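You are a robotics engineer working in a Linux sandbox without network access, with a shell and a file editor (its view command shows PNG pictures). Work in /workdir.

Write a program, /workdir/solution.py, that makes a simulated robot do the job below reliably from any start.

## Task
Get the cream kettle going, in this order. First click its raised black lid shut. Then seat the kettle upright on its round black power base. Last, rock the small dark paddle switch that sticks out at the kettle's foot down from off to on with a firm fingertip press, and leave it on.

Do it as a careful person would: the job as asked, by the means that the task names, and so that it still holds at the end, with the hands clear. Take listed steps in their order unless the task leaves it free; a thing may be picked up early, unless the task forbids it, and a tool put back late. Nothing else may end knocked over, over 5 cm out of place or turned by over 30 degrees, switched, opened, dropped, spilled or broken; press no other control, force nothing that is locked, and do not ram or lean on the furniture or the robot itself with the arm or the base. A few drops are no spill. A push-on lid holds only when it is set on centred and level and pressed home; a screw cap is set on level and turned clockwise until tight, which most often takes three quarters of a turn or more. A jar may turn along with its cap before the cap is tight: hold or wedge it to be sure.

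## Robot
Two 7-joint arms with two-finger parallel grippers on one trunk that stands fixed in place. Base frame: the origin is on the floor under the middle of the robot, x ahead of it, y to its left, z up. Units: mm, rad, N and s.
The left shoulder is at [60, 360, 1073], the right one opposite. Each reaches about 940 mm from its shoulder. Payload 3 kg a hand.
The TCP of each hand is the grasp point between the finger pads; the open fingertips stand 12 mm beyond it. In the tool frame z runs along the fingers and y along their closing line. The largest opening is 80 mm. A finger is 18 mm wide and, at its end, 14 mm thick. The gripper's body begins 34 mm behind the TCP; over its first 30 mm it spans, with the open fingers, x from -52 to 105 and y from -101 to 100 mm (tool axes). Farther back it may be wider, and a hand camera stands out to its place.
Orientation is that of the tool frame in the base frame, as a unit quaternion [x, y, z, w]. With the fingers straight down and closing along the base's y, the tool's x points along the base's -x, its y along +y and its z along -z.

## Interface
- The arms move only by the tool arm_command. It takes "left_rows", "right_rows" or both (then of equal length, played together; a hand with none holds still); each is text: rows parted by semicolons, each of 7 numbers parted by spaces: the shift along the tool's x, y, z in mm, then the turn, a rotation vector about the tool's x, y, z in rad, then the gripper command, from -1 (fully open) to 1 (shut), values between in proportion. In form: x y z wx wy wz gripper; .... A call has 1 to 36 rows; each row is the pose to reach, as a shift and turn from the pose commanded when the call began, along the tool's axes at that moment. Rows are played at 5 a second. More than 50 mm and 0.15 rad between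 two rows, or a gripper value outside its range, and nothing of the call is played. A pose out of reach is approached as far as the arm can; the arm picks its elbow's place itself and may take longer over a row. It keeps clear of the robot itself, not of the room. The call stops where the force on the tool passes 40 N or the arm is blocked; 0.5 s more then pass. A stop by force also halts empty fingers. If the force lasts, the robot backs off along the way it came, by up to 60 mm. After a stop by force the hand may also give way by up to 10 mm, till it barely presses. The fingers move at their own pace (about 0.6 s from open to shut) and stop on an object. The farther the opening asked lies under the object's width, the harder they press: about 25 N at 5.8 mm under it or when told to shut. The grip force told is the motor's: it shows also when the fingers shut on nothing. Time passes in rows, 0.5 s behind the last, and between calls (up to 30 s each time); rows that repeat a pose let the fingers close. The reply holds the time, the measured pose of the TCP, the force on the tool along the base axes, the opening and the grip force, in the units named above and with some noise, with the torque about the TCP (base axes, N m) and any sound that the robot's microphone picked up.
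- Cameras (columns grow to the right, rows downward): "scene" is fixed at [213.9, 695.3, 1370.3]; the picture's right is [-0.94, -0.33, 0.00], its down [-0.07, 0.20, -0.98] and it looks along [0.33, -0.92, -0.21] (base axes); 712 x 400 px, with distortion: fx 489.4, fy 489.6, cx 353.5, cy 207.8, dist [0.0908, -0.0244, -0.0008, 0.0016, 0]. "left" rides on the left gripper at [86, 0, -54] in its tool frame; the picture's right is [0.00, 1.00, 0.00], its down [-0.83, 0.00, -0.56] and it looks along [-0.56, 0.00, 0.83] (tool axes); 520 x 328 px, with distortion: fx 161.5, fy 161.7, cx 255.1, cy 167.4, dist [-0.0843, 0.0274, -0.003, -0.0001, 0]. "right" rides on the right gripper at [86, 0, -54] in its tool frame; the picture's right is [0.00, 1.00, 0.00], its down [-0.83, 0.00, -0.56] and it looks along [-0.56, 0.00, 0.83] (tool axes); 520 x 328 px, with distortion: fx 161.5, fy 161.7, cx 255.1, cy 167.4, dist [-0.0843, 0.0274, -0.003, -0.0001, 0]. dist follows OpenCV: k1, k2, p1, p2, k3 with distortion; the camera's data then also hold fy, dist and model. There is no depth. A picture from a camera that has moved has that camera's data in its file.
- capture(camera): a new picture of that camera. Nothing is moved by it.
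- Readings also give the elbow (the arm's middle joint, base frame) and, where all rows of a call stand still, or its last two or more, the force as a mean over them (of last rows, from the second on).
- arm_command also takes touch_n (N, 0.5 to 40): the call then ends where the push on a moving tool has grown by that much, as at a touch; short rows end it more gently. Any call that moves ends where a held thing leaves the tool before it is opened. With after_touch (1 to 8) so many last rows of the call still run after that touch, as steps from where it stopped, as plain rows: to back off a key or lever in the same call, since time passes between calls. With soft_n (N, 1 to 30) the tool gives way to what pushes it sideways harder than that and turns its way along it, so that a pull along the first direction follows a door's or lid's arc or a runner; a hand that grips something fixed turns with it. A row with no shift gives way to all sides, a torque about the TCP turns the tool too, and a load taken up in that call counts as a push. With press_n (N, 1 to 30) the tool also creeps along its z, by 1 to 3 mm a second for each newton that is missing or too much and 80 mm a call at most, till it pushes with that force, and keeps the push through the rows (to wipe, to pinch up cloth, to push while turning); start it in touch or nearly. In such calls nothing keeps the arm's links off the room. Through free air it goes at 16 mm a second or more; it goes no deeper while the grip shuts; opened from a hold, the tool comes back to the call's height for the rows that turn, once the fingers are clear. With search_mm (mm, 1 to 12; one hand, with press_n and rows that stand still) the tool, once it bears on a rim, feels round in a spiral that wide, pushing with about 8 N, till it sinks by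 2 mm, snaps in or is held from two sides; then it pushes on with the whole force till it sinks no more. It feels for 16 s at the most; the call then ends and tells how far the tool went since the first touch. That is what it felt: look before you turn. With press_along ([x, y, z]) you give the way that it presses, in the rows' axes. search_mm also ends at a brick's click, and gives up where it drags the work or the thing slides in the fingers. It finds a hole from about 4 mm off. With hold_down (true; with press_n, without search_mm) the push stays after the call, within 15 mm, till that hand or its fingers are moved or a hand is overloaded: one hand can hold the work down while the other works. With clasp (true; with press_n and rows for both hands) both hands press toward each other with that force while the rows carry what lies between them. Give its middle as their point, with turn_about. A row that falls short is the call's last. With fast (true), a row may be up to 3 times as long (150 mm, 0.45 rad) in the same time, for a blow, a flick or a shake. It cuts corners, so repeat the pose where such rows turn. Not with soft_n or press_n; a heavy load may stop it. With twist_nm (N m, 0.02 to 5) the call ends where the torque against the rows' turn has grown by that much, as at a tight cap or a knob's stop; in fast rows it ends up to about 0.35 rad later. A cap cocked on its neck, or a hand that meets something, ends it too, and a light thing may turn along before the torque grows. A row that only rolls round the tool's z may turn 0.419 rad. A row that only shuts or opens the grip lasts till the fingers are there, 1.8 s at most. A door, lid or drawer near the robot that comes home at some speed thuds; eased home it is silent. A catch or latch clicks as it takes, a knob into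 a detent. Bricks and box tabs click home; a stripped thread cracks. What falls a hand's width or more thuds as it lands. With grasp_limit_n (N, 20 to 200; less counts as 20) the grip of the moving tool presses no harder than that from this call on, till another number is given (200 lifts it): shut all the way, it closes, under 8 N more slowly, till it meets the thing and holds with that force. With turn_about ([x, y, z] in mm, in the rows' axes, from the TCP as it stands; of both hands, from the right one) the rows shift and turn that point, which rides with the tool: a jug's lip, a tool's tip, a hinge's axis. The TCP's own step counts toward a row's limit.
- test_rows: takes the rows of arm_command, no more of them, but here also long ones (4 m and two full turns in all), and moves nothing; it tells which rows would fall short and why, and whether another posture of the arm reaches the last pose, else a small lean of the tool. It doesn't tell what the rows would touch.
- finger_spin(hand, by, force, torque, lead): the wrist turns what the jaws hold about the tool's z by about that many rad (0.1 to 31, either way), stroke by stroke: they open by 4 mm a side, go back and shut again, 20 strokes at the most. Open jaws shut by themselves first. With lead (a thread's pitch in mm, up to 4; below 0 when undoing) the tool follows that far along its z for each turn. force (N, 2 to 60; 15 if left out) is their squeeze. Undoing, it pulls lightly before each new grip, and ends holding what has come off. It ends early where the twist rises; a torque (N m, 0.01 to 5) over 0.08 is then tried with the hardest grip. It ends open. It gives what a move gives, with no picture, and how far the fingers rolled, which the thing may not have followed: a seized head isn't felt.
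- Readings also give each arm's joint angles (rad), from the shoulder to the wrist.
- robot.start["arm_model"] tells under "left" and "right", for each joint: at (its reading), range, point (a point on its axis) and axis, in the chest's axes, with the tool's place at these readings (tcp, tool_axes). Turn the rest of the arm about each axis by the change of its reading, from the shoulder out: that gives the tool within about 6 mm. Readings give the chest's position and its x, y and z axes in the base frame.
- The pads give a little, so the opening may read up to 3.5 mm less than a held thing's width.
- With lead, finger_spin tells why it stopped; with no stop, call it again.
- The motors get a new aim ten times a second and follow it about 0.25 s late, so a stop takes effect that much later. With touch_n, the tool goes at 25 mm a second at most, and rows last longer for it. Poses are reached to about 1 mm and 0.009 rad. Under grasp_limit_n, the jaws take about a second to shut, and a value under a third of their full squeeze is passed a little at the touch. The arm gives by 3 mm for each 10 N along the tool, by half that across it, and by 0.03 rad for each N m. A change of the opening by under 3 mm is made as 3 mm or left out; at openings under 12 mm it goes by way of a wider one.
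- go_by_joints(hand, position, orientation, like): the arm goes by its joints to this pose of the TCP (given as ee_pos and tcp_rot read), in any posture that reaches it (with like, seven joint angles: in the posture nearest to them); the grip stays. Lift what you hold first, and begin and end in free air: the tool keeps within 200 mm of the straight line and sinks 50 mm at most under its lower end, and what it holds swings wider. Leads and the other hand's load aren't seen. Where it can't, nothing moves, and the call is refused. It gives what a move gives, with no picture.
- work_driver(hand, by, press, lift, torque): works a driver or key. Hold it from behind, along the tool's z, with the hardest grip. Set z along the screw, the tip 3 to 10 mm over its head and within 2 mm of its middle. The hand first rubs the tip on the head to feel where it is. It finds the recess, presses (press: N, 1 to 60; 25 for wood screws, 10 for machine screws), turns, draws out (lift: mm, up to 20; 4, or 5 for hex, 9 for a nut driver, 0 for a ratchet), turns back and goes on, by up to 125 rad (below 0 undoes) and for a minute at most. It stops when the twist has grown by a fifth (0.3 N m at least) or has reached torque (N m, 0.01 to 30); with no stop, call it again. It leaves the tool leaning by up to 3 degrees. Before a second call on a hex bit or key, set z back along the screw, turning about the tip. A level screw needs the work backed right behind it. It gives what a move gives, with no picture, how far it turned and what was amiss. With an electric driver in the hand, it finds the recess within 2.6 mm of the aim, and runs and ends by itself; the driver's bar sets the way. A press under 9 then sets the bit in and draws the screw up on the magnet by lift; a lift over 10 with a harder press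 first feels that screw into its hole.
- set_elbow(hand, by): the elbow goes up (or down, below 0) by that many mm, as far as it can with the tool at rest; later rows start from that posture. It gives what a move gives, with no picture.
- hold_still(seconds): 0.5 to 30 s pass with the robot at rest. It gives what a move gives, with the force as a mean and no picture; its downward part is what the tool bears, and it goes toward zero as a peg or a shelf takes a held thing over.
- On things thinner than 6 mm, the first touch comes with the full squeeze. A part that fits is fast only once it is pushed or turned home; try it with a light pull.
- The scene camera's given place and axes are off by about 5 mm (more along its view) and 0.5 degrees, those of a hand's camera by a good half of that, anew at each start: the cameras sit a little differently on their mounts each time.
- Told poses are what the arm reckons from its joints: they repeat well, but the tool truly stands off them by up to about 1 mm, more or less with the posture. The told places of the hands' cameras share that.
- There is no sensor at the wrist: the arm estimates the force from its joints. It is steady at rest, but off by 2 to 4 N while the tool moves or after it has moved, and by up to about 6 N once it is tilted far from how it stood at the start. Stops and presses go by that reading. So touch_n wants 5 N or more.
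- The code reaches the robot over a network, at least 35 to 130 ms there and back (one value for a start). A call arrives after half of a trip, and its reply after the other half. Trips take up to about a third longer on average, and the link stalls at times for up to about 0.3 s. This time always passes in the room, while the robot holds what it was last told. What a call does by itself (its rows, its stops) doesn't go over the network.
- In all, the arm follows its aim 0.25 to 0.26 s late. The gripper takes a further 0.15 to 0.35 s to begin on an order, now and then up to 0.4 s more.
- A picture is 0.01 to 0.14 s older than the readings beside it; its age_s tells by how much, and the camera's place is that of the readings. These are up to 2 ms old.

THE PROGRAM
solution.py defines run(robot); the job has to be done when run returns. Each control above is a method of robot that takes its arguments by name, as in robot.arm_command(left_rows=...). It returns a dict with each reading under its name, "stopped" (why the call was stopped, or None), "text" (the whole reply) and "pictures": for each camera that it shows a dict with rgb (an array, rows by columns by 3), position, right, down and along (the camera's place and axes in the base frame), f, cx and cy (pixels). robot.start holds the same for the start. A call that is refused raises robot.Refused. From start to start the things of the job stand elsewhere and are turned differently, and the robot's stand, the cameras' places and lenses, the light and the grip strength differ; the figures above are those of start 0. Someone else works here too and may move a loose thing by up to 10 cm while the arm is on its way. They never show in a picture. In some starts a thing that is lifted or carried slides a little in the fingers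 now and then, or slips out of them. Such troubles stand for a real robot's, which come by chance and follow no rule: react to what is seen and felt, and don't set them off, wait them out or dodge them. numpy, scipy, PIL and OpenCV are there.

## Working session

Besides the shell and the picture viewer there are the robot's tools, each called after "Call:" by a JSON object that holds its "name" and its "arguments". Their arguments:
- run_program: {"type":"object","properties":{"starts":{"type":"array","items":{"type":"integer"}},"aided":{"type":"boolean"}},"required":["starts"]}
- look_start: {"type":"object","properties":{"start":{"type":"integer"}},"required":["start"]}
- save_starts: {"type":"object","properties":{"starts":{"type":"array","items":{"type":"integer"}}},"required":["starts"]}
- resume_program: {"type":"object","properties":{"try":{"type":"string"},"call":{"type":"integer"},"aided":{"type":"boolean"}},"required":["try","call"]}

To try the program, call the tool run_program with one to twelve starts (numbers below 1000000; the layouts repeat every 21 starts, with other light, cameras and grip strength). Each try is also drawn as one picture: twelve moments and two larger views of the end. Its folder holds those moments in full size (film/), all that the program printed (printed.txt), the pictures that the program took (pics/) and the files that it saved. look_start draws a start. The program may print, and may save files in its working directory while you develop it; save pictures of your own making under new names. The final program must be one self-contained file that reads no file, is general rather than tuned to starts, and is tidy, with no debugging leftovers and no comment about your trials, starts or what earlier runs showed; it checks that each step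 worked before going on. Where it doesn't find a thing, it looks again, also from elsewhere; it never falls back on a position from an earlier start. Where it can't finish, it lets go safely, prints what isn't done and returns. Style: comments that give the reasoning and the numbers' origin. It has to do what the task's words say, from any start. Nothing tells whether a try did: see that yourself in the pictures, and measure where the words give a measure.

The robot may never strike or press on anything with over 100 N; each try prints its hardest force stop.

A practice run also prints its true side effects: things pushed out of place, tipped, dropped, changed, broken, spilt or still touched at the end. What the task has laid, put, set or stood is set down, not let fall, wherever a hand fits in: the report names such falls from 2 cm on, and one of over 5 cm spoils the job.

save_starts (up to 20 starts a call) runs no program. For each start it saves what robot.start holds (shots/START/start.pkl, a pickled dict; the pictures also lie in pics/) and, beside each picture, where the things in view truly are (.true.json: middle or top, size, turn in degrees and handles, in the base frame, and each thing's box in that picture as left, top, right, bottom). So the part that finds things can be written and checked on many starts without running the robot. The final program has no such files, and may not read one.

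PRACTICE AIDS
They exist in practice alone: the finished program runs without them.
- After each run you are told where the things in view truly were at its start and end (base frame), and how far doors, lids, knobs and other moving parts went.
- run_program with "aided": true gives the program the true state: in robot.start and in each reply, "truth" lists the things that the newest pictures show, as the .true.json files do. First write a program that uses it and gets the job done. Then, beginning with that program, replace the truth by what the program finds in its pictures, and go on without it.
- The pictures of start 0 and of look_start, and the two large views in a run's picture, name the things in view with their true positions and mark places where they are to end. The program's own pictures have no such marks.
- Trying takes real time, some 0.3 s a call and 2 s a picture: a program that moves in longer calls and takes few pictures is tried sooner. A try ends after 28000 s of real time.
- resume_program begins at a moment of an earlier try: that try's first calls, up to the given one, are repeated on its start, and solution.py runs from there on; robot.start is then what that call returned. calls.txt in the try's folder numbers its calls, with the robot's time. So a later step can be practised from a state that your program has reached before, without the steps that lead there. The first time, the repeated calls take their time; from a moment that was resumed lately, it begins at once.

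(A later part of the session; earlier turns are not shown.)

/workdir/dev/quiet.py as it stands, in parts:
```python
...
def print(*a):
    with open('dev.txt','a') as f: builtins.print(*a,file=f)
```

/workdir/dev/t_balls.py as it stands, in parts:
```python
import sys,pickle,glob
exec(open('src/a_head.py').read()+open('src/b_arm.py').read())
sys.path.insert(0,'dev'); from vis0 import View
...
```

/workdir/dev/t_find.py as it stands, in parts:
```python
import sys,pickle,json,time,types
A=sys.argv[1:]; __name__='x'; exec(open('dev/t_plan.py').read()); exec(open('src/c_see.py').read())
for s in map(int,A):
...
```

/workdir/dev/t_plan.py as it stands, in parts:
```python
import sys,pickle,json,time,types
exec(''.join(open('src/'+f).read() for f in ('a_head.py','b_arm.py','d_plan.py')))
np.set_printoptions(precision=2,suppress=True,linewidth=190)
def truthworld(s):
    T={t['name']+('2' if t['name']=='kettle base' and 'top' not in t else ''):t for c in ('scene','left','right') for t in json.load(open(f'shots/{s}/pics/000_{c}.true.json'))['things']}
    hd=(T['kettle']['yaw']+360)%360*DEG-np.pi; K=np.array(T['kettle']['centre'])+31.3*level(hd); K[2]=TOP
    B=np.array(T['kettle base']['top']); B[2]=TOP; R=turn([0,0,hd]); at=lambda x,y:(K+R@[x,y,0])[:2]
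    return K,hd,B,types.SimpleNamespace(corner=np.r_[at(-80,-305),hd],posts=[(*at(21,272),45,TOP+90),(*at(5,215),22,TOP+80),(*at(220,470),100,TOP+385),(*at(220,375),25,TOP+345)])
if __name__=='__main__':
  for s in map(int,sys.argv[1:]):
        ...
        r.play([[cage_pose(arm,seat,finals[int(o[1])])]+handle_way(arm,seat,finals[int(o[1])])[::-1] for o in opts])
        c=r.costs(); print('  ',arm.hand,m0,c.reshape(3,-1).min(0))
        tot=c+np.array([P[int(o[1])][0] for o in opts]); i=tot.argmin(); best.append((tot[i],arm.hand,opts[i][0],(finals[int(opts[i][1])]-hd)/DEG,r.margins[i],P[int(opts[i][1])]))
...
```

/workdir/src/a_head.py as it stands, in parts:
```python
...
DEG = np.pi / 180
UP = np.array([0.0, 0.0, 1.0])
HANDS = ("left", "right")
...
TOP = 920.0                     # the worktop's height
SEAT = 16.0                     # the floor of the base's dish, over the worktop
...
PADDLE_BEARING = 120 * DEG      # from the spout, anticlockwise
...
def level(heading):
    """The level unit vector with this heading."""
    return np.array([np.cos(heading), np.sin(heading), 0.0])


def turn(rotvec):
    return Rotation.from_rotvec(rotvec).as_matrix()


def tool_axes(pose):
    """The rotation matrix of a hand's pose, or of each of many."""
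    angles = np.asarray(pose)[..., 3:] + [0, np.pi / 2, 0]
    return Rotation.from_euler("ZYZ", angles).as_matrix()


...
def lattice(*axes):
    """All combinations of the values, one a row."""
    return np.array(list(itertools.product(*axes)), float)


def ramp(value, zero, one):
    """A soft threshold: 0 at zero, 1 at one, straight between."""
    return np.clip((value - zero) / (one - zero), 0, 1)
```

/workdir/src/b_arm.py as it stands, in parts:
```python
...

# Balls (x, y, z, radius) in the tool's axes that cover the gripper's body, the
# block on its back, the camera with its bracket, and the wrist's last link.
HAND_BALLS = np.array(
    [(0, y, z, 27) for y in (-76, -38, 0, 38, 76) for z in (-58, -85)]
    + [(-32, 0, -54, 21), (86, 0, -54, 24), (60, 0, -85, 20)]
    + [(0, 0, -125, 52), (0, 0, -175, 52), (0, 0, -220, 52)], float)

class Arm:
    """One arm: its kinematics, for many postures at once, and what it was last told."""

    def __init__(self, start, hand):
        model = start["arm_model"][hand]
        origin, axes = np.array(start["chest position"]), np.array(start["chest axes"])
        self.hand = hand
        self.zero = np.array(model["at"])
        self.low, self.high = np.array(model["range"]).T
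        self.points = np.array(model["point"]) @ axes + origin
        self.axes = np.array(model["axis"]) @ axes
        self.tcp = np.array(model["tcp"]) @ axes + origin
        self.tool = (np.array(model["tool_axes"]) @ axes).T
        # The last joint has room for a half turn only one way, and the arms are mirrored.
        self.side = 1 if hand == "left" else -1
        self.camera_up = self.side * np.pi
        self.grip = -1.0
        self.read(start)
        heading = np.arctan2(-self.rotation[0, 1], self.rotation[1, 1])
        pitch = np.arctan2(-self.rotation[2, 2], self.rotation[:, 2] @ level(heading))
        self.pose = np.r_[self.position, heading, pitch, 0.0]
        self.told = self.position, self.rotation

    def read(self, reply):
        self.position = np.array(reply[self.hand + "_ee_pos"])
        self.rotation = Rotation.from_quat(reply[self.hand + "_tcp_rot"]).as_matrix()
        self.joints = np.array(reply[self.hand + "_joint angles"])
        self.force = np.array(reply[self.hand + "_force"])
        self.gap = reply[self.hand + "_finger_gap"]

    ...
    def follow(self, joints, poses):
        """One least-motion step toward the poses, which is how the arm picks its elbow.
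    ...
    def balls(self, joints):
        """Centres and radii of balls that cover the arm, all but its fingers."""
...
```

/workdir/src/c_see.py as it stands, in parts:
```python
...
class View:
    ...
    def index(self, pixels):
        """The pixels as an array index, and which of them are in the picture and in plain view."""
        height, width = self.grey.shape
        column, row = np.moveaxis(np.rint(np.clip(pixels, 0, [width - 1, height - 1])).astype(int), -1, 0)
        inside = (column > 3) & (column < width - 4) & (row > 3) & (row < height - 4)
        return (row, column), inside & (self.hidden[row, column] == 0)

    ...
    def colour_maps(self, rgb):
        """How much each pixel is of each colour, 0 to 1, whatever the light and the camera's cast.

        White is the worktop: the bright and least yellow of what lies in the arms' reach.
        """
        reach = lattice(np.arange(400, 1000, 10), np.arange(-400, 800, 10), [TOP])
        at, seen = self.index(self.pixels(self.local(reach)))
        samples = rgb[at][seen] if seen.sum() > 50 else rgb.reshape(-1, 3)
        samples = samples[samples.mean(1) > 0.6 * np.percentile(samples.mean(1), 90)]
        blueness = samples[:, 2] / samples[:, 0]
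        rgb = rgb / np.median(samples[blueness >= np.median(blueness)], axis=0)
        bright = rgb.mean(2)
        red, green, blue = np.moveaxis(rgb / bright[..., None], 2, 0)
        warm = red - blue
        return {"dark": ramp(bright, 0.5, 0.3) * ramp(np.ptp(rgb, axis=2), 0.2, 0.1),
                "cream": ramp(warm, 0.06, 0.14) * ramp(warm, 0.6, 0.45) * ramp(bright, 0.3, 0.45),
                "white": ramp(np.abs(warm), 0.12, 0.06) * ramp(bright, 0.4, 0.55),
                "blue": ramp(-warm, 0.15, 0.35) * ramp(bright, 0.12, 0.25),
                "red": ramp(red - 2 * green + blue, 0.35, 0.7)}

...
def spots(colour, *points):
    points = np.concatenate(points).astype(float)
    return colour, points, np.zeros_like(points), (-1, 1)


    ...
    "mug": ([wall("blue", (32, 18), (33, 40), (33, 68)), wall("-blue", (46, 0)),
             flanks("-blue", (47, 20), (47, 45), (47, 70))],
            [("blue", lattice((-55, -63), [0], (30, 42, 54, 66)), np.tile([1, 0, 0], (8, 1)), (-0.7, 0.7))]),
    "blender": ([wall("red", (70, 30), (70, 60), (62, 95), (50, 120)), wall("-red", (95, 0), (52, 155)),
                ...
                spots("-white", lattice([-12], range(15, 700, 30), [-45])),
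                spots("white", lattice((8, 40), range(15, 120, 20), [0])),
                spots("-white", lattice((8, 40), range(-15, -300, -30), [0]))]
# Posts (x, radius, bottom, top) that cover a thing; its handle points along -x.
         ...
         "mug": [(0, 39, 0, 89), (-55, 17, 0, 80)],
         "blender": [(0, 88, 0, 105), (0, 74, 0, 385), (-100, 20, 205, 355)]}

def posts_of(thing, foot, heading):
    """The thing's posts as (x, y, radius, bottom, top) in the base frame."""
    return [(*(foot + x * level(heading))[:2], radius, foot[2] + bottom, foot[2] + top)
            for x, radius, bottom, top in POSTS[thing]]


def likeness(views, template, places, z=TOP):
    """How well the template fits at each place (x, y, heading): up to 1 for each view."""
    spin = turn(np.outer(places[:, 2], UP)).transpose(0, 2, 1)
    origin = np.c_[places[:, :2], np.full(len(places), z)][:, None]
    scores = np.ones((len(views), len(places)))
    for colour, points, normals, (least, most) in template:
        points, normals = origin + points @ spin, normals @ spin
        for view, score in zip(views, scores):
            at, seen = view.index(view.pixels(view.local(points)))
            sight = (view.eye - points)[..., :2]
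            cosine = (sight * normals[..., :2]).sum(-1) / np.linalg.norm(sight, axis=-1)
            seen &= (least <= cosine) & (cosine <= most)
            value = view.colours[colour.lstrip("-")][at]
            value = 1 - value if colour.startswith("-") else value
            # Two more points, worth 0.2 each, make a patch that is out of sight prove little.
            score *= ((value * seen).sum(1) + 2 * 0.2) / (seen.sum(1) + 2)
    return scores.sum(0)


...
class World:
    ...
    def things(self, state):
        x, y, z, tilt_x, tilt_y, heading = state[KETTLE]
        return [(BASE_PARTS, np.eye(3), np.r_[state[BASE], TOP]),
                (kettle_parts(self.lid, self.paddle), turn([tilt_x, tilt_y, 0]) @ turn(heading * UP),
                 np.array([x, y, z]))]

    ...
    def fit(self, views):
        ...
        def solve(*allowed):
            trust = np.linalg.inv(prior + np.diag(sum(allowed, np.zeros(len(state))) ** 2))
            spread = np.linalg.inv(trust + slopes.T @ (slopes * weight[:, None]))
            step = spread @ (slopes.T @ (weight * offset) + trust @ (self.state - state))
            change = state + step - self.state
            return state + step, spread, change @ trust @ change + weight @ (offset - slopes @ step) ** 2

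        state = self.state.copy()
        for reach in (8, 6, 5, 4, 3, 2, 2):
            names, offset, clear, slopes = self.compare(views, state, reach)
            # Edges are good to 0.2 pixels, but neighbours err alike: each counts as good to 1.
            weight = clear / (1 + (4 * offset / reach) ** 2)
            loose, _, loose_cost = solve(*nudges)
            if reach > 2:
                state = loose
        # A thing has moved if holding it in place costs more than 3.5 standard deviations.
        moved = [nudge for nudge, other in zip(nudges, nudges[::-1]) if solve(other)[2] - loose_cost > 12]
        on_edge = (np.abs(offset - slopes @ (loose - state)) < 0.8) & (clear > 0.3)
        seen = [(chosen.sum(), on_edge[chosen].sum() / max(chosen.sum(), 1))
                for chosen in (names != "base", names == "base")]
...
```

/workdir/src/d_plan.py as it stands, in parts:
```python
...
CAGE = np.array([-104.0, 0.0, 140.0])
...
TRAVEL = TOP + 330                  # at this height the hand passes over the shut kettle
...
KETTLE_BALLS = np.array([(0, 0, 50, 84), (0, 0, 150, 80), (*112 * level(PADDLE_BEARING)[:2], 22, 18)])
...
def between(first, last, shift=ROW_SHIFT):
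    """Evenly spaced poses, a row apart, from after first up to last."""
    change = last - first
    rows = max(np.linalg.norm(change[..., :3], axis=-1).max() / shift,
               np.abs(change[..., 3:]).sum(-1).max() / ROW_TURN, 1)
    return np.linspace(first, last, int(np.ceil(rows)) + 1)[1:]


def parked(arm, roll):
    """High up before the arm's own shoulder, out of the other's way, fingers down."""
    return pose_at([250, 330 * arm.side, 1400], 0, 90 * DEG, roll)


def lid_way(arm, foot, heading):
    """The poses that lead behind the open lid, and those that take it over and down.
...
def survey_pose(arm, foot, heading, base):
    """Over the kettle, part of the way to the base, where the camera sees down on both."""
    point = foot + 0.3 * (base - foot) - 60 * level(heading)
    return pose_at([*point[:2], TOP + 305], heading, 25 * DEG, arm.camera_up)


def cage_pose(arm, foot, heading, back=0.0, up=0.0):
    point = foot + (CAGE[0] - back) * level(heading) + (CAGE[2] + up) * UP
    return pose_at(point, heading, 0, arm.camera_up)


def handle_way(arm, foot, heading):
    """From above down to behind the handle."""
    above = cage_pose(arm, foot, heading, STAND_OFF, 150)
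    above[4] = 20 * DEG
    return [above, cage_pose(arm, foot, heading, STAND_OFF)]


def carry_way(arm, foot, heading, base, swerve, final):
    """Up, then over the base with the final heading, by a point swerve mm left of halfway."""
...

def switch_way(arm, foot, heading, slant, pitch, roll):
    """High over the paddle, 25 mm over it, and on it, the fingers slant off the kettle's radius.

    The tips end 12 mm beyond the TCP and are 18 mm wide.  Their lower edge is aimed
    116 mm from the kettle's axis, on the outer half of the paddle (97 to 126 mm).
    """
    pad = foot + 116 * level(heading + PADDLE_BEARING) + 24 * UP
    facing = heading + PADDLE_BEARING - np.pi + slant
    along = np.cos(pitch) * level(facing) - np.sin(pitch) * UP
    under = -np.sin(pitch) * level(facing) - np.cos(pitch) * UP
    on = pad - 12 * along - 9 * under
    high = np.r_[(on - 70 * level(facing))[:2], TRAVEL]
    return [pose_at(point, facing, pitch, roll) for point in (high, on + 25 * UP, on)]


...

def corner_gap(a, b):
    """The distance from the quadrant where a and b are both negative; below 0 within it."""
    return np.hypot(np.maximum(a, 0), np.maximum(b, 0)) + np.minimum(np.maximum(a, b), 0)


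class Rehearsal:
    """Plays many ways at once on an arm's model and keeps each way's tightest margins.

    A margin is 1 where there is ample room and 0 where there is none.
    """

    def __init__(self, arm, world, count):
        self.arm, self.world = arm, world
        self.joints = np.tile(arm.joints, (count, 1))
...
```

```bash
cd /workdir && python3 - <<'E'
s=open('src/c_see.py').read()
s=s.replace('"white": ramp(np.abs(warm), 0.12, 0.06) * ramp(bright, 0.4, 0.55),','"white": ramp(np.abs(warm), 0.21, 0.13) * ramp(bright, 0.35, 0.48),')
s=s.replace('''                spots("white", lattice((8, 40), range(15, 120, 20), [0])),
                spots("-white", lattice((8, 40), range(-15, -300, -30), [0]))]''','''                spots("white", lattice(range(10, 300, 40), (15, 40), [0])),
                spots("-white", lattice(range(10, 300, 40), (-15, -40, -80, -140), [0]))]''')
s=s.replace("/ np.linalg.norm(sight, axis=-1)","/ (np.linalg.norm(sight, axis=-1) + 1)")
s=s.replace('''(47, 70))],
            [("blue", lattice((-55, -63), [0], (30, 42, 54, 66)), np.tile([1, 0, 0], (8, 1)), (-0.7, 0.7))]),''','(47, 70))], []),')
open('src/c_see.py','w').write(s)
E
sed -i "s/print('%2d mug.*/print('%2d B (%3.0f %3.0f) %.2f c %s %3.0f %.2f'%(s,*(b[:2]-B[:2]),sb,f(c),(c[2]-hd)\/DEG,sc),/" dev/t_find.py
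export OMP_NUM_THREADS=1; (python3 dev/t_find.py $(seq 0 19) > /tmp/a.txt 2>&1 &  python3 dev/t_find.py $(seq 20 39) > /tmp/b.txt 2>&1; wait); paste /tmp/a.txt /tmp/b.txt
```

```text
 0 B (  1   4) 1.95 c (-116 -186)   0 0.98 0.93 0.88	20 B (-12   2) 2.42 c (-118 -179)  -1 0.96 0.94 0.99
 1 B (  5  -5) 2.52 c (-104 -179)   1 1.17 0.93 0.96	21 B ( -3  12) 1.76 c (-114 -185)   0 0.99 0.91 0.89
 2 B (  7  -8) 2.26 c (-104 -189)   0 1.20 0.90 0.99	22 B (  1   1) 2.48 c ( -94 -185)   2 1.00 0.88 0.95
 3 B ( -6   9) 2.05 c (-110 -175)   0 1.21 0.92 0.76	23 B (  5  -2) 2.02 c (-110 -177)   0 1.23 0.83 0.76
 4 B (  0  -2) 2.43 c (-106 -179)   1 1.04 0.93 0.96	24 B (-12  -5) 1.95 c (-114 -179)   0 1.21 0.88 0.77
 5 B ( -3   7) 2.17 c (-102 -183)   1 1.14 0.92 0.94	25 B ( -6   0) 2.07 c (-106 -179)   0 0.99 0.90 0.85
 6 B (-10 -10) 1.54 c (-102 -171)   1 0.46 0.86 0.73	26 B (  3  -7) 1.95 c (-110 -187)   0 0.94 0.91 0.90
 7 B ( -4   8) 2.41 c (-104 -179)   1 1.03 0.93 0.98	27 B ( -4   6) 1.45 c (  80 -158)   1 0.48 0.94 0.84
 8 B (  2 -13) 1.92 c (-104 -195)   0 1.02 0.91 0.98	28 B ( -6   0) 2.23 c (-104 -179)   1 1.18 0.93 0.99
 9 B (-18  20) 1.75 c (-116 -183)  -1 1.12 0.56 0.78	29 B (  0   1) 2.30 c (-102 -191)   0 1.21 0.85 0.97
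10 B ( -5  -2) 2.11 c (-116 -177)   0 0.99 0.93 0.87	30 B (-10  14) 1.68 c (-103 -177)   2 1.17 0.93 0.99
11 B (  1  -5) 2.46 c (-116 -177)   0 1.25 0.89 0.98	31 B (  5  10) 2.11 c (-106 -179)   1 1.16 0.88 0.90
12 B ( -8   1) 1.93 c (-112 -175)   1 1.19 0.94 0.77	32 B (  5 -13) 2.52 c (-110 -187)   0 1.31 0.89 0.99
13 B ( -7   2) 1.81 c (-118 -173)  -1 1.27 0.93 0.95	33 B ( -6   3) 1.90 c (-112 -174)   0 1.17 0.88 0.80
14 B ( -1   2) 2.53 c (-104 -191)   1 1.05 0.92 0.98	34 B (  5   2) 1.76 c (-110 -179)   0 1.26 0.94 0.92
15 B (  2 -14) 2.51 c (-108 -194)   0 1.26 0.93 0.97	35 B (  5  -6) 2.46 c (-114 -185)   1 1.27 0.92 0.96
16 B (  5  -4) 2.31 c ( -97 -184)   0 0.84 0.87 0.97	36 B (  4  -8) 2.40 c (-116 -185)  -1 0.96 0.88 0.99
17 B (  6  -7) 1.67 c (-101 -177)   1 1.23 0.92 0.94	37 B ( -7   6) 2.60 c (-112 -177)   0 0.95 0.92 0.99
18 B ( -1  -4) 1.86 c ( -98 -179)   1 1.12 0.91 0.70	38 B ( -2 -13) 2.49 c (-110 -185)   1 1.25 0.94 0.94
19 B (  3  -1) 2.38 c (-113 -179)   1 1.27 0.95 0.97	39 B (  7  -8) 2.32 c (-108 -175)   0 1.16 0.92 0.92
```

```bash
cd /workdir && python3 - <<'E'
s=open('src/c_see.py').read()
s=s.replace("for reach in (8, 6, 5, 4, 3, 2, 2):","for reach in (11, 9, 7, 5, 4, 3, 2, 2):")
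s=s.replace("""            # Edges are good to 0.2 pixels, but neighbours err alike: each counts as good to 1.
            weight = clear / (1 + (4 * offset / reach) ** 2)""","""            # Edges are good to 0.2 pixels, but neighbours err alike: each counts as good to half the reach.
            weight = clear * (2 / reach) ** 2 / (1 + (4 * offset / reach) ** 2)""")
open('src/c_see.py','w').write(s)
s=open('src/d_plan.py').read()
a=s.index('def switch_way'); b=s.index('def corner_gap')
s=s[:a]+'''def switch_ways(foot, heading, options):
    """For each (slant, pitch, roll, finger): poses high up, 25 mm over the paddle, on it, pressed.

    slant is the fingers' heading off the kettle's radius.  finger is 0 for both fingers,
    shut, and 1 or -1 for one finger of the open hand.  A fingertip is 18 by 14 mm and ends
    12 mm beyond the TCP.  Its lowest point is aimed at the paddle's top, 115 mm from the
    kettle's axis: the paddle reaches from 97 to 126 mm, and its end goes down by 10 mm.
    """
    slant, pitch, roll, finger = options.T
    facing = heading + PADDLE_BEARING - np.pi + slant
    on = np.c_[np.zeros((len(options), 3)), facing, pitch, roll]
    axes = tool_axes(on)
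    low = -np.clip(axes[:, 2, :2] / 0.4, -1, 1)
    tip = np.c_[9 * low[:, 0], np.where(finger, 7, 14) * low[:, 1] + 47 * finger, np.full(len(on), 12)]
    on[:, :3] = foot + 115 * level(heading + PADDLE_BEARING) + 24 * UP - (axes @ tip[..., None])[..., 0]
    high = on.copy()
    high[:, :3] = np.c_[on[:, 0] - 70 * np.cos(facing), on[:, 1] - 70 * np.sin(facing), np.full(len(on), TRAVEL)]
    rise = np.r_[UP, 0, 0, 0]
    return np.stack([high, on + 25 * rise, on, on - 10 * rise], 1)


def post_gaps(centres, radii, posts):
    """How far the nearest ball stays from the nearest post, for each posture."""
    x, y, radius, bottom, top = np.reshape(posts, (-1, 5)).T
    out = np.hypot(centres[..., :1] - x, centres[..., 1:2] - y) - radius
    over = np.maximum(centres[..., 2:] - top, bottom - centres[..., 2:])
    return (corner_gap(out, over) - radii[:, None]).min((1, 2), initial=np.inf)


'''+s[b:]
open('src/d_plan.py','w').write(s)
E
cat > dev/t_press.py <<'E'
import sys,pickle,json,time,types
A=sys.argv[1:]; __name__='x'; exec(open('dev/t_plan.py').read()); exec(open('src/c_see.py').read())
def handgaps(poses,fing,posts,kp):
    ax=tool_axes(poses); F=np.array([[0,1,0],[0,-1,0],[0,1,-20],[0,-1,-20]],float)
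    loc=np.concatenate([np.broadcast_to(HAND_BALLS[:,:3],(len(poses),len(HAND_BALLS),3)),F*np.c_[np.ones(len(fing)),8+40*np.abs(fing),np.ones(len(fing))][:,None]],1)
    C=poses[:,None,:3]+loc@ax.transpose(0,2,1); r=np.r_[HAND_BALLS[:,3],12,12,15,15]
    return np.c_[(C[...,2]-TOP-r).min(1),post_gaps(C,r,kp),post_gaps(C,r,posts)]
for s in map(int,A):
    K,hd,B,_=truthworld(s); R=turn([0,0,hd]); seat=B+SEAT*UP; print('layout',s)
    for mugname,mug in (('true',posts_of('mug',K+R@[21,272,0],hd+70*DEG)),('ring',[(*(K+R@[21,272,0])[:2],r,TOP,TOP+t) for r,t in ((39,89),(72,80))])):
      posts=mug+posts_of('blender',K+R@[216,470,0],hd+90*DEG)
      for name,f,rolls in (('closed',[0],np.arange(-180,180,30)),('open',[-1,1],np.arange(-180,180,30))):
        out=[]
        for d in (0,15,30,45):
            o=lattice(np.arange(-60,81,20)*DEG,np.arange(20,81,10)*DEG,rolls*DEG,f); W=switch_ways(seat,hd+d*DEG,o)
            g=np.minimum(*(handgaps(W[:,k],o[:,3],posts,posts_of('kettle',seat,hd+d*DEG)) for k in (1,3)))
            sc=np.where((g[:,0]>10)&(g[:,1]>10),g[:,2],-99); i=sc.argmax(); out.append('%3.0f (%3.0f %2.0f %4.0f %2d)'%(sc[i],*o[i,:3]/DEG,o[i,3]))
        print('  ',mugname,'%6s'%name,' | '.join(out))
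E
python3 dev/t_press.py 3 12 18 13 20 16 4
```

```text
layout 3
   true closed   9 ( 20 40 -120  0) |   7 (-20 50 -150  0) |   5 (-40 30 -150  0) | -12 (-60 50  -30  0)
   true   open  10 (  0 70   30  1) |  16 (  0 20 -120  1) |  12 (  0 80  150  1) |  -3 (-60 30  -90  1)
   ring closed  -2 ( 20 40 -120  0) |   5 (-20 40 -120  0) | -11 (-60 50  -30  0) | -27 (-40 60    0  0)
   ring   open   2 (-20 70 -150 -1) |  -5 ( 20 70  -30 -1) |  -5 (  0 80  150  1) | -17 ( 40 80   30 -1)
layout 12
   true closed -28 ( 60 40   60  0) |   5 ( 60 40   60  0) |   4 (  0 40 -120  0) |  17 (-20 50  120  0)
   true   open -15 ( 20 80   30  1) |  -0 (-20 70 -150 -1) |  16 (-40 80  -30  1) |  17 ( 60 30   90 -1)
   ring closed -28 ( 60 40   60  0) |  -8 ( 20 40 -120  0) |  -4 ( 20 40  150  0) |  -7 (-20 50  120  0)
   ring   open -15 ( 20 80   30  1) |  -4 ( 80 30   60 -1) |   1 (-20 30  120 -1) |   2 (  0 80  150  1)
layout 18
   true closed   2 ( 60 40   60  0) |   8 ( 20 40  150  0) |  24 (-20 50  120  0) |   9 (-20 50  120  0)
   true   open  -0 (  0 70    0  1) |  13 (  0 70    0  1) |  22 ( 40 60 -180  1) |  15 (  0 80  150  1)
   ring closed -12 ( 20 40 -120  0) |   2 (  0 40  120  0) |  -6 (-20 50  120  0) | -12 (-40 60    0  0)
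   ring   open  -5 (-40 80  -30  1) |   5 ( 60 50 -180  1) |  -3 ( 40 70 -180  1) |  -3 ( 60 30   90 -1)
layout 13
   true closed  32 (-20 50  120  0) |  12 (-60 50  -30  0) |   7 ( 20 40 -120  0) |  46 ( 60 40   60  0)
   true   open  41 (-20 80  -30 -1) |  21 (  0 80  150  1) |  23 (-20 60  -30  1) |  62 ( 80 20   60 -1)
   ring closed   1 (-20 50  120  0) |  -9 (-20 50  120  0) |  -6 ( 40 30 -150  0) |  45 ( 60 40   60  0)
   ring   open  23 (  0 80  150  1) |  -1 ( 60 30   90 -1) |  14 (  0 70    0  1) |  46 ( 80 20   60 -1)
layout 20
   true closed  27 (-20 50  120  0) |  16 (-20 50  120  0) |  10 ( 20 40 -120  0) |  49 ( 60 40   60  0)
   true   open  42 ( 40 80   30 -1) |  29 (  0 80  150  1) |  27 (-20 60  -30  1) |  69 ( 80 20   60 -1)
   ring closed   9 (-20 50  120  0) |  -3 (-20 50  120  0) |   0 ( 20 40 -120  0) |  48 ( 60 40   60  0)
   ring   open  30 (  0 80  150  1) |   4 ( 60 30   90 -1) |  17 (  0 70    0  1) |  50 ( 80 20   60 -1)
layout 16
   true closed  28 ( 20 60   30  0) |  21 (-20 50  120  0) |  15 ( 20 60    0  0) |  53 ( 60 40   60  0)
   true   open  49 ( 40 80   30 -1) |  37 (  0 80  150  1) |  31 (-20 60  -30  1) |  72 ( 80 20   60 -1)
   ring closed  17 (-20 50  120  0) |   4 (-20 50  120  0) |   7 ( 20 40 -120  0) |  51 ( 60 40   60  0)
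   ring   open  37 (  0 80  150  1) |   6 ( 60 30   90 -1) |  20 (  0 70    0  1) |  56 ( 20 80   30  1)
layout 4
   true closed  35 ( 20 40  120  0) |  41 ( 20 60   30  0) |  29 (-40 60    0  0) |  32 ( 20 60    0  0)
   true   open  37 (  0 70    0  1) |  35 ( 60 30   90 -1) |  43 (  0 80  150  1) |  53 (-20 60  -30  1)
   ring closed  17 ( 20 60    0  0) |  24 (-20 50  120  0) |  11 (-20 50  120  0) |  17 ( 20 40 -120  0)
   ring   open  29 ( 80 80   60 -1) |  22 ( 20 60   30 -1) |  16 (  0 80  150  1) |  32 (  0 70    0  1)
```

```bash
cd /workdir && python3 - <<'E'
s=open('src/d_plan.py').read()
a=s.index('class Rehearsal')
s=s[:a]+'''def hand_margins(poses, openings, world, kettle):
    """The room round hands at these poses: to the worktop, the kettle and the other things."""
    local = np.tile(np.r_[HAND_BALLS, FINGER_BALLS], (len(poses), 1, 1))
    local[:, len(HAND_BALLS):, 1] += np.outer(openings / 2, np.sign(FINGER_BALLS[:, 1]))
    centres = poses[:, None, :3] + local[..., :3] @ tool_axes(poses).transpose(0, 2, 1)
    return ball_margins(centres, local[0, :, 3], world, kettle)


def ball_margins(centres, radii, world, kettle):
    """The worktop and the kettle are known to 2 mm, the rest to 10: 20 and 50 mm are ample."""
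    ahead, left = ((centres - np.r_[world.corner[:2], 0]) @ level(world.corner[2] + a) for a in (0, np.pi / 2))
    # The fridge's side is 120 mm past the worktop's end, and its door stands out by 70 mm.
    fridge = (corner_gap(-ahead - 70, left + 120) - radii).min(1)
    return np.c_[(centres[..., 2] - TOP - radii).min(1) / 20, post_gaps(centres, radii, kettle) / 20,
                 post_gaps(centres, radii, world.posts) / 50, fridge / 50]


def cost_of(margins):
    """Under 100 where no margin is below 0, and the lower the more room there is."""
    short = np.clip(1 - margins, 0, 3)
    return (short ** 2).sum(1) + 100 * (short > 1).any(1)


class Rehearsal:
    """Plays many ways at once on an arm's model and keeps each way's tightest margins.

    A margin is 1 where there is ample room and 0 where there is none.
    """

    def __init__(self, arm, world, count):
        self.arm, self.world = arm, world
        self.joints = np.tile(arm.joints, (count, 1))
        self.poses = np.tile(arm.pose, (count, 1))
        self.margins = np.ones((count, 7))

    def play(self, ways, kettle=(), loaded=False):
        ways = np.array(ways, float)
        ways = np.broadcast_to(ways, (len(self.poses), *ways.shape[-2:]))
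        for goal in ways.transpose(1, 0, 2):
            for poses in between(self.poses, goal):
                for _ in range(3):
                    self.joints, miss = self.arm.follow(self.joints, poses)
                self.margins = np.minimum(self.margins, self.measure(poses, miss, kettle, loaded))
            self.poses = goal
        return self

    def measure(self, poses, miss, kettle, loaded):
        arm = self.arm
        room = ball_margins(*arm.balls(self.joints), self.world, kettle)
        if loaded:
            # In the level hand the kettle's x is the tool's z, its y the tool's -y, its z the tool's x.
            local = (KETTLE_BALLS[:, :3] - CAGE)[:, ::-1] * [1, -1, 1]
            load = poses[:, None, :3] + local @ tool_axes(poses).transpose(0, 2, 1)
            room[:, 2] = np.minimum(room[:, 2], post_gaps(load, KETTLE_BALLS[:, 3], self.world.posts) / 50)
        limits = np.minimum(self.joints - arm.low, arm.high - self.joints).min(1)
        # With its fourth joint at 0.47 rad the arm is stretched straight.
        return np.c_[room, limits / 0.2, (self.joints[:, 3] - 0.47) / 0.5, 1 - miss / 5]


def plan_press(arms, world, foot, heading):
    """The cost, the arm and the (slant, pitch, roll, finger) of the best way to the switch."""
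    kettle, plans = posts_of("kettle", foot, heading), []
    options = lattice(np.arange(-60, 81, 10) * DEG, np.arange(20, 81, 5) * DEG, np.arange(-60, 300, 15) * DEG, FINGERS)
    ways = switch_ways(foot, heading, options)
    openings = 80 * np.abs(options[:, 3])
    hand = np.minimum(*(hand_margins(ways[:, k], openings, world, kettle) for k in (1, 3)))
    best = np.argsort(cost_of(hand))[:NBEST]
    options, ways, hand = options[best], ways[best], hand[best]
    for arm in arms:
        ways[:, :, 5] = options[:, 2, None] - 2 * np.pi * (arm.side < 0) * (options[:, 2, None] > 60 * DEG)
        rehearsal = Rehearsal(arm, world, len(options)).play(ways[:, :1]).play(ways[:, 1:], kettle)
        rehearsal.margins[:, :4] = np.minimum(rehearsal.margins[:, :4], hand)
        costs = cost_of(rehearsal.margins)
        plans.append((costs.min(), arm, options[costs.argmin()], rehearsal.margins[costs.argmin()]))
    return min(plans, key=lambda plan: plan[0])
FINGERS=[0]; NBEST=150
FINGER_BALLS=np.array([(0,y,z,r) for y in (-8,8) for z,r in ((0,11),(-20,15))],float)
'''
s=s.replace("np.where(finger, 7, 14) * low[:, 1] + 47 * finger","np.where(finger, 7, 14) * low[:, 1] + 40 * finger + 7 * np.sign(finger)")
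open('src/d_plan.py','w').write(s)
s=open('dev/t_plan.py').read()
s=s.replace("('a_head.py','b_arm.py','d_plan.py')","('a_head.py','b_arm.py','c_see.py','d_plan.py')")
a=s.index("    return K,hd,B,types"); b=s.index("if __name__")
s=s[:a]+"    return K,hd,B,types.SimpleNamespace(corner=np.r_[at(-100,-185),hd],posts=posts_of('mug',K+R@[21,272,0],hd+70*DEG)+posts_of('blender',K+R@[216,470,0],hd+90*DEG)+[(*at(-220,-345),12,0,1130)])\n"+s[b:].replace('c=r.costs()','c=cost_of(r.margins)')
open('dev/t_plan.py','w').write(s)
E
cat > dev/t_press.py <<'E'
import sys,pickle,json,time,types
A=sys.argv[1:]; __name__='x'; exec(open('dev/t_plan.py').read())
for s in map(int,A):
    K,hd,B,w=truthworld(s); seat=B+SEAT*UP; print('layout',s); st=pickle.load(open(f'shots/{s}/start.pkl','rb')); arms=[Arm(st,h) for h in HANDS]
    for FINGERS in ([0],[-1,-.5,.5,1]):
        for d in ((15,30,45,75,90) if s!=9 else (-15,0,15)):
            c,arm,o,m=plan_press(arms,w,seat,hd+d*DEG); print('  ',d,'%.2f'%c,arm.hand,np.r_[o[:3]/DEG,o[3]],m*[20,20,50,50,1,1,1])
E
export OMP_NUM_THREADS=1; (python3 dev/t_press.py 3 12 9 > /tmp/a.txt 2>&1 &  python3 dev/t_press.py 18 20 > /tmp/b.txt 2>&1; wait); cat /tmp/a.txt /tmp/b.txt
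```

```text
layout 3
   15 1.01 left [  0.  50. -30.   0.] [17.31 20.    0.15 50.    1.    1.    1.  ]
   30 0.97 left [-40.  50. -45.   0.] [20.   18.68  0.83 50.    1.    1.    1.  ]
   45 101.42 left [-60.  45. -45.   0.] [20.   15.17 -8.31 50.    1.    1.    1.  ]
   75 0.53 right [50. 45. 45.  0.] [20.   19.88 13.46 50.    1.    1.    1.  ]
   90 0.09 right [40. 45. 60.  0.] [17.34 20.   36.6  50.    1.    1.    1.  ]
   15 0.51 left [ 40.  60. -15.  -1.] [20.   15.92 15.96 50.    1.    1.    1.  ]
   30 0.76 left [  0.  75. -30.  -1.] [19.72 14.42  8.65 50.    1.    1.    1.  ]
   45 1.07 left [-40.  75. -45.  -1.] [14.54 15.79  1.33 50.    1.    1.    0.99]
   75 0.37 right [70. 25. 60. -1.] [19.39 20.   19.82 50.    1.    1.    1.  ]
   90 0.05 right [50.  35.  60.  -0.5] [17.04 20.   41.66 50.    1.    1.    1.  ]
layout 12
   15 1.16 left [60. 40. 60.  0.] [10.16 16.72  2.72 50.    1.    1.    1.  ]
   30 0.72 left [50. 50. 45.  0.] [20.   14.69  9.69 50.    1.    1.    1.  ]
   45 0.69 left [10. 60. 30.  0.] [20.   15.94  9.82 50.    1.    1.    1.  ]
   75 0.12 right [50. 45. 45.  0.] [20.   19.88 33.02 50.    1.    0.98  0.99]
   90 0.00 right [30. 45. 45.  0.] [20.   20.   50.   50.    1.    1.    0.99]
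   15 0.91 left [70. 25. 75. -1.] [14.56 16.85  4.95 50.    1.    1.    1.  ]
   30 0.50 left [60.  45.  45.  -0.5] [20.   19.77 14.82 50.    1.    1.    1.  ]
   45 0.50 left [50. 35. 75. -1.] [20.   18.11 15.14 50.    1.    1.    1.  ]
   75 0.00 left [10. 70. 15.  1.] [20.   20.   50.   50.    1.    1.    0.99]
   90 0.00 left [-50.  65. -30.   1.] [20. 20. 50. 50.  1.  1.  1.]
layout 9
   -15 110.69 left [50. 45. 45.  0.] [ 20.    19.88  42.4   50.     1.    -0.29 -39.87]
   0 0.02 left [ 20.  30. 165.   0.] [20.   20.   49.52 50.    1.    0.87  0.99]
   15 0.00 left [  0.  35. 150.   0.] [20.   20.   50.   50.    1.    1.    0.99]
   -15 0.38 right [ 70.  20. 210.   1.] [20.   20.   50.   27.15  1.    0.58  0.98]
   0 0.04 left [ 50.  40. 180.   1.] [20.   20.   42.17 50.    1.    0.87  0.99]
   15 0.00 left [ 60.  30. 180.   1.] [20. 20. 50. 50.  1.  1.  1.]
layout 18
   15 0.90 left [50. 45. 45.  0.] [20.   19.88  2.6  50.    1.    1.    1.  ]
   30 0.52 left [  0.  50. 135.   0.] [20.   16.32 15.03 50.    1.    1.    1.  ]
   45 0.69 left [-20.  60.  15.   0.] [20.   17.86  8.94 50.    1.    1.    1.  ]
   75 0.01 right [50. 45. 45.  0.] [20.   19.88 45.32 50.    1.    1.    1.  ]
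   90 0.00 right [20. 45. 45.  0.] [20. 20. 50. 50.  1.  1.  1.]
   15 0.54 left [70. 35. 60. -1.] [20.   18.27 13.52 50.    1.    1.    1.  ]
   30 0.38 left [ 50.  60. 195.   1.] [20.   18.3  19.66 50.    1.    1.    1.  ]
   45 0.59 left [20. 50. 45. -1.] [20.   15.12 13.62 50.    1.    1.    1.  ]
   75 0.00 left [-30.  70. -15.   1.] [20. 20. 50. 50.  1.  1.  1.]
   90 0.00 left [ 10.  25. 225.   1.] [20. 20. 50. 50.  1.  1.  1.]
layout 20
   15 0.48 left [-30.  50. 105.   0.] [18.75 12.2  21.76 50.    1.    1.    1.  ]
   30 0.39 right [ 10.  50. 240.   0.] [20.   14.27 22.4  50.    1.    1.    1.  ]
   45 0.01 right [50. 45. 45.  0.] [20.   19.88 45.92 50.    1.    1.    1.  ]
   75 0.00 right [40. 45. 45.  0.] [20. 20. 50. 50.  1.  1.  1.]
   90 0.00 right [20. 45. 45.  0.] [20. 20. 50. 50.  1.  1.  1.]
   15 0.19 left [ 0. 55. 15. -1.] [20.   20.   28.06 50.    1.    1.    1.  ]
   30 0.16 left [20. 60. 15.  1.] [20.   18.21 30.2  50.    1.    1.    1.  ]
   45 0.00 left [-10.  60.   0.   1.] [20. 20. 50. 50.  1.  1.  1.]
   75 0.00 right [50. 30. 60. -1.] [20. 20. 50. 50.  1.  1.  1.]
   90 0.00 right [30. 40. 60. -1.] [20. 20. 50. 50.  1.  1.  1.]
```

```bash
cd /workdir && python3 - <<'E'
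s=open('src/b_arm.py').read()
a=s.index('# Balls (x, y'); b=s.index('class Arm')
s=s[:a]+'''# Balls (x, y, z, radius) in the tool's axes that cover the gripper's body (202 mm wide, from
# 34 mm behind the TCP), the block on its back, the camera on its rod, and the wrist's last link.
HAND_BALLS = np.array(
    [(0, y, -54, 21) for y in range(-75, 76, 30)] + [(0, y, -47, 15) for y in (-89, 89)]
    + [(0, y, -82, 29) for y in range(-74, 75, 37)]
    + [(-35, 0, -54, 21), (86, 0, -54, 24), (55, 0, -75, 14)]
    + [(0, 0, z, 52) for z in (-130, -175, -220)], float)
FINGER_BALLS = np.array([(0, y, z, r) for y in (-8, 8) for z, r in ((0, 11), (-20, 15))], float)


'''+s[b:]
s=s.replace('''        self.told = self.position, self.rotation
''','''        self.told = self.position, self.rotation
        self.way_out = []       # the poses that lead from close quarters back into the open
''')
open('src/b_arm.py','w').write(s)

s=open('src/d_plan.py').read()
s=s.replace("40 * finger + 7 * np.sign(finger)","47 * finger")
a=s.index('def plan_press')
s=s[:a]+'''def plan_lid(arms, world):
    """The cost and the arm of the best way to the lid."""
    plans = []
    for arm in arms:
        approach, arc = lid_way(arm, world.foot, world.heading)
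        plans.append((cost_of(Rehearsal(arm, world, 1).play(approach + arc).margins)[0], arm))
    return min(plans, key=lambda plan: plan[0] + 0.1 * (plan[1].side < 0))


def plan_press(arms, world, foot, heading, failed=()):
    """The cost, the arm and the (slant, pitch, roll, finger) of the best way to the switch.

    Between the mug and the blender the hand may fit only rolled, or open and with one finger.
    So some thousand holds are tried for the hand alone, and the 100 best with the arm.
    """
    kettle, plans = posts_of("kettle", foot, heading), []
    for arm in arms:
        options = lattice(np.arange(-60, 81, 15) * DEG, np.arange(20, 81, 7.5) * DEG,
                          arm.side * np.arange(-75, 260, 15) * DEG, (0, -1, 1))
        ways = switch_ways(foot, heading, options)
        slant, pitch, roll, finger = options.T
        hand = np.minimum(*(hand_margins(ways[:, k], 80 * np.abs(finger), world, kettle) for k in (1, 3)))
        # Where there is room, both fingertips press, squarely; a hold that failed is shunned.
        liking = 0.1 * np.abs(finger) + 0.04 * (slant ** 2 + np.sin(roll) ** 2 + (pitch - 50 * DEG) ** 2)
        for option in failed:
            liking += np.abs(tool_axes(np.c_[options[:, :3], options[:, :3]])
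                             - tool_axes(np.r_[option[:3], option[:3]])).max((1, 2)) < 0.4
        # The last joint's axis crosses the wrist 207 mm behind the TCP, at most 800 mm from the shoulder.
        wrist = ways[:, 2, :3] - 207 * tool_axes(ways[:, 2])[:, :, 2]
        reach = (800 - np.linalg.norm(wrist - arm.points[1], axis=1)) / 60
        best = np.argsort(cost_of(np.c_[hand, reach]) + liking)[:100]
        margins = Rehearsal(arm, world, len(best)).play(ways[best], kettle).margins
        margins[:, :4] = np.minimum(margins[:, :4], hand[best])
        costs = cost_of(margins) + liking[best] + 0.1 * (arm.side < 0)
        plans.append((costs.min(), arm, options[best[costs.argmin()]], margins[costs.argmin()]))
    return min(plans, key=lambda plan: plan[0])


def plan_carry(arms, world):
    """The cost, the arm, the swerve and the final heading of the best way to seat the kettle.

    The base takes the kettle at any heading, so it is turned to where the switch is best reached.
    """
    foot, heading, base, plans = world.foot, world.heading, world.base, []
    seat = base + SEAT * UP
    options = lattice((0, -50, -100, 60), heading + np.arange(-30, 46, 7.5) * DEG)
    pressing = {}
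    for arm in arms:
        rehearsal = Rehearsal(arm, world, len(options))
        rehearsal.play(handle_way(arm, foot, heading) + [cage_pose(arm, foot, heading)])
        rehearsal.play([carry_way(arm, foot, heading, base, *option) for option in options], loaded=True)
        rehearsal.play([[cage_pose(arm, seat, final)] + handle_way(arm, seat, final)[::-1] for _, final in options])
        for cost, (swerve, final), m in zip(cost_of(rehearsal.margins), options, rehearsal.margins):
            if cost < 100:
                if final not in pressing:
                    pressing[final] = plan_press(arms, world, seat, final)[0]
                cost += pressing[final]
            cost += 0.2 * (final - heading) ** 2 + abs(swerve) / 5000 + 0.1 * (arm.side < 0)
            plans.append((cost, arm, swerve, final, m))
    return min(plans, key=lambda plan: plan[0])


'''
open('src/d_plan.py','w').write(s)
s=open('src/c_see.py').read()
s=s.replace('''"blender": [(0, 88, 0, 105), (0, 74, 0, 385), (-100, 20, 205, 355)]}''','''"blender": [(0, 88, 0, 105), (0, 74, 0, 385), (-100, 20, 205, 355)]}''')
open('src/c_see.py','w').write(s)
E
cat > dev/t_plan3.py <<'E'
import sys,pickle,json,time,types
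A=sys.argv[1:]; __name__='x'; exec(open('dev/t_plan.py').read())
for s in map(int,A):
    K,hd,B,w=truthworld(s); w.foot,w.heading,w.base=K,hd,B; st=pickle.load(open(f'shots/{s}/start.pkl','rb')); arms=[Arm(st,h) for h in HANDS]; t0=time.time()
    c,arm=plan_lid(arms,w); a,b=lid_way(arm,K,hd)
    for x,way in ((arm,a+b+[survey_pose(arm,K,hd,B)]),(arms[arm.side>0],[parked(arms[arm.side>0],0)])):
        r=Rehearsal(x,w,1).play(way); x.joints,x.pose=r.joints[0],r.poses[0]
    c2,a2,sw,fin,m=plan_carry(arms,w); c3,a3,o,m3=plan_press(arms,w,B+SEAT*UP,fin); S=[20,20,50,50,1,1,1]
    print('%2d lid %s %.2f | %.2f %s %4d %3.0f'%(s,arm.hand[0],c,c2,a2.hand[0],sw,(fin-hd)/DEG),(m*S)[2:],'| %.2f'%c3,a3.hand[0],np.r_[o[:3]/DEG,o[3]].astype(int),m3*S,'%.0fs'%(time.time()-t0))
E
export OMP_NUM_THREADS=1; (python3 dev/t_plan3.py $(seq 0 10) > /tmp/a.txt 2>&1 &  python3 dev/t_plan3.py $(seq 11 20) > /tmp/b.txt 2>&1; wait); cat /tmp/a.txt /tmp/b.txt
```

```text
 0 lid l 0.00 | 0.01 l    0   7 [50.   50.    1.    1.    0.98] | 0.01 l [-14  57  14   0] [20.   19.17 50.   50.    1.    1.    1.  ] 22s
 1 lid l 0.00 | 0.01 l    0   0 [50.   50.    1.    1.    0.96] | 0.01 l [-14  57  14   0] [20.   19.17 50.   50.    1.    1.    0.99] 33s
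 2 lid l 0.00 | 0.03 l    0  15 [50.   50.    1.    1.    0.97] | 0.02 l [ 0 57 14  0] [20.   17.75 46.87 50.    1.    1.    1.  ] 25s
 3 lid l 0.00 | 0.92 l -100  22 [34.01 50.    1.    1.    0.98] | 0.77 l [ 29  65 -14  -1] [20.   17.76  9.99 50.    1.    1.    1.  ] 29s
 4 lid l 0.00 | 0.23 l    0  15 [48.45 50.    1.    1.    0.99] | 0.21 l [14 57 29  0] [20.   15.58 30.62 50.    1.    1.    1.  ] 34s
 5 lid l 0.00 | 0.03 l    0   7 [50.   50.    1.    1.    0.98] | 0.03 l [  0  50 -29   0] [17.31 20.   50.   50.    1.    1.    1.  ] 24s
 6 lid l 0.00 | 0.03 l    0  15 [50.   50.    1.    1.    0.99] | 0.02 l [ 0 57 14  0] [20.   17.75 50.   50.    1.    1.    0.98] 30s
 7 lid l 0.00 | 0.02 l    0  15 [50.   50.    1.    1.    0.98] | 0.01 l [-14  57  14   0] [20.   19.17 48.68 50.    1.    1.    1.  ] 33s
 8 lid l 0.00 | 0.11 l    0   0 [50.   50.    1.    0.92  0.96] | 0.10 l [45 42 45  0] [17.74 20.   41.23 50.    1.    0.9   0.99] 23s
 9 lid l 0.00 | 0.39 r    0  -7 [50.   47.88  1.    1.    0.93] | 0.28 r [  59   20 -165    1] [20.   20.   50.   48.1   1.    0.86  0.99] 19s
10 lid l 0.00 | 0.07 l    0   0 [50.   50.    1.    1.    0.98] | 0.07 l [45 50 29  0] [17.31 17.63 47.34 50.    1.    1.    1.  ] 22s
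11 lid l 0.00 | 0.02 l    0   0 [50.   50.    1.    1.    0.96] | 0.02 l [  0  57 -14   0] [20.   17.75 50.   50.    1.    1.    0.99] 27s
12 lid l 0.00 | 0.96 l  -50  38 [26.56 50.    1.    1.    0.98] | 0.64 l [59 35 59 -1] [20.   19.   16.01 50.    1.    1.    1.  ] 27s
13 lid l 0.00 | 0.21 l    0  38 [50.   50.    1.    1.    0.98] | 0.13 l [14 65 14  1] [20.   17.85 46.35 50.    1.    1.    1.  ] 30s
14 lid l 0.00 | 0.05 l    0   7 [50.   50.    1.    1.    0.98] | 0.04 l [ 0 57 29  0] [20.   18.05 42.28 50.    1.    1.    1.  ] 30s
15 lid l 0.00 | 0.01 l    0   7 [50.   50.    1.    1.    0.98] | 0.01 l [-14  57  14   0] [20.   19.17 50.   50.    1.    1.    0.99] 28s
16 lid l 0.00 | 0.22 l    0   7 [50.   50.    1.    1.    0.98] | 0.22 l [ 29  65 180   1] [20.   15.92 37.26 50.    1.    1.    1.  ] 36s
17 lid l 0.00 | 0.01 l    0   7 [50.   50.    1.    1.    0.99] | 0.01 l [-14  57  14   0] [20.   19.17 50.   50.    1.    1.    0.99] 29s
18 lid l 0.00 | 0.55 l  -50  30 [50.   50.    1.    1.    0.98] | 0.49 l [  0  50 135   0] [20.   16.32 17.02 50.    1.    1.    1.  ] 35s
19 lid l 0.00 | 0.02 l    0   0 [50.   50.    1.    1.    0.98] | 0.02 l [  0  57 -14   0] [20.   17.75 50.   50.    1.    1.    0.99] 26s
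20 lid l 0.00 | 0.23 l    0   0 [50.   50.    1.    1.    0.96] | 0.23 l [ 29  65 165   1] [20.   17.76 34.   50.    1.    1.    1.  ] 35s
```

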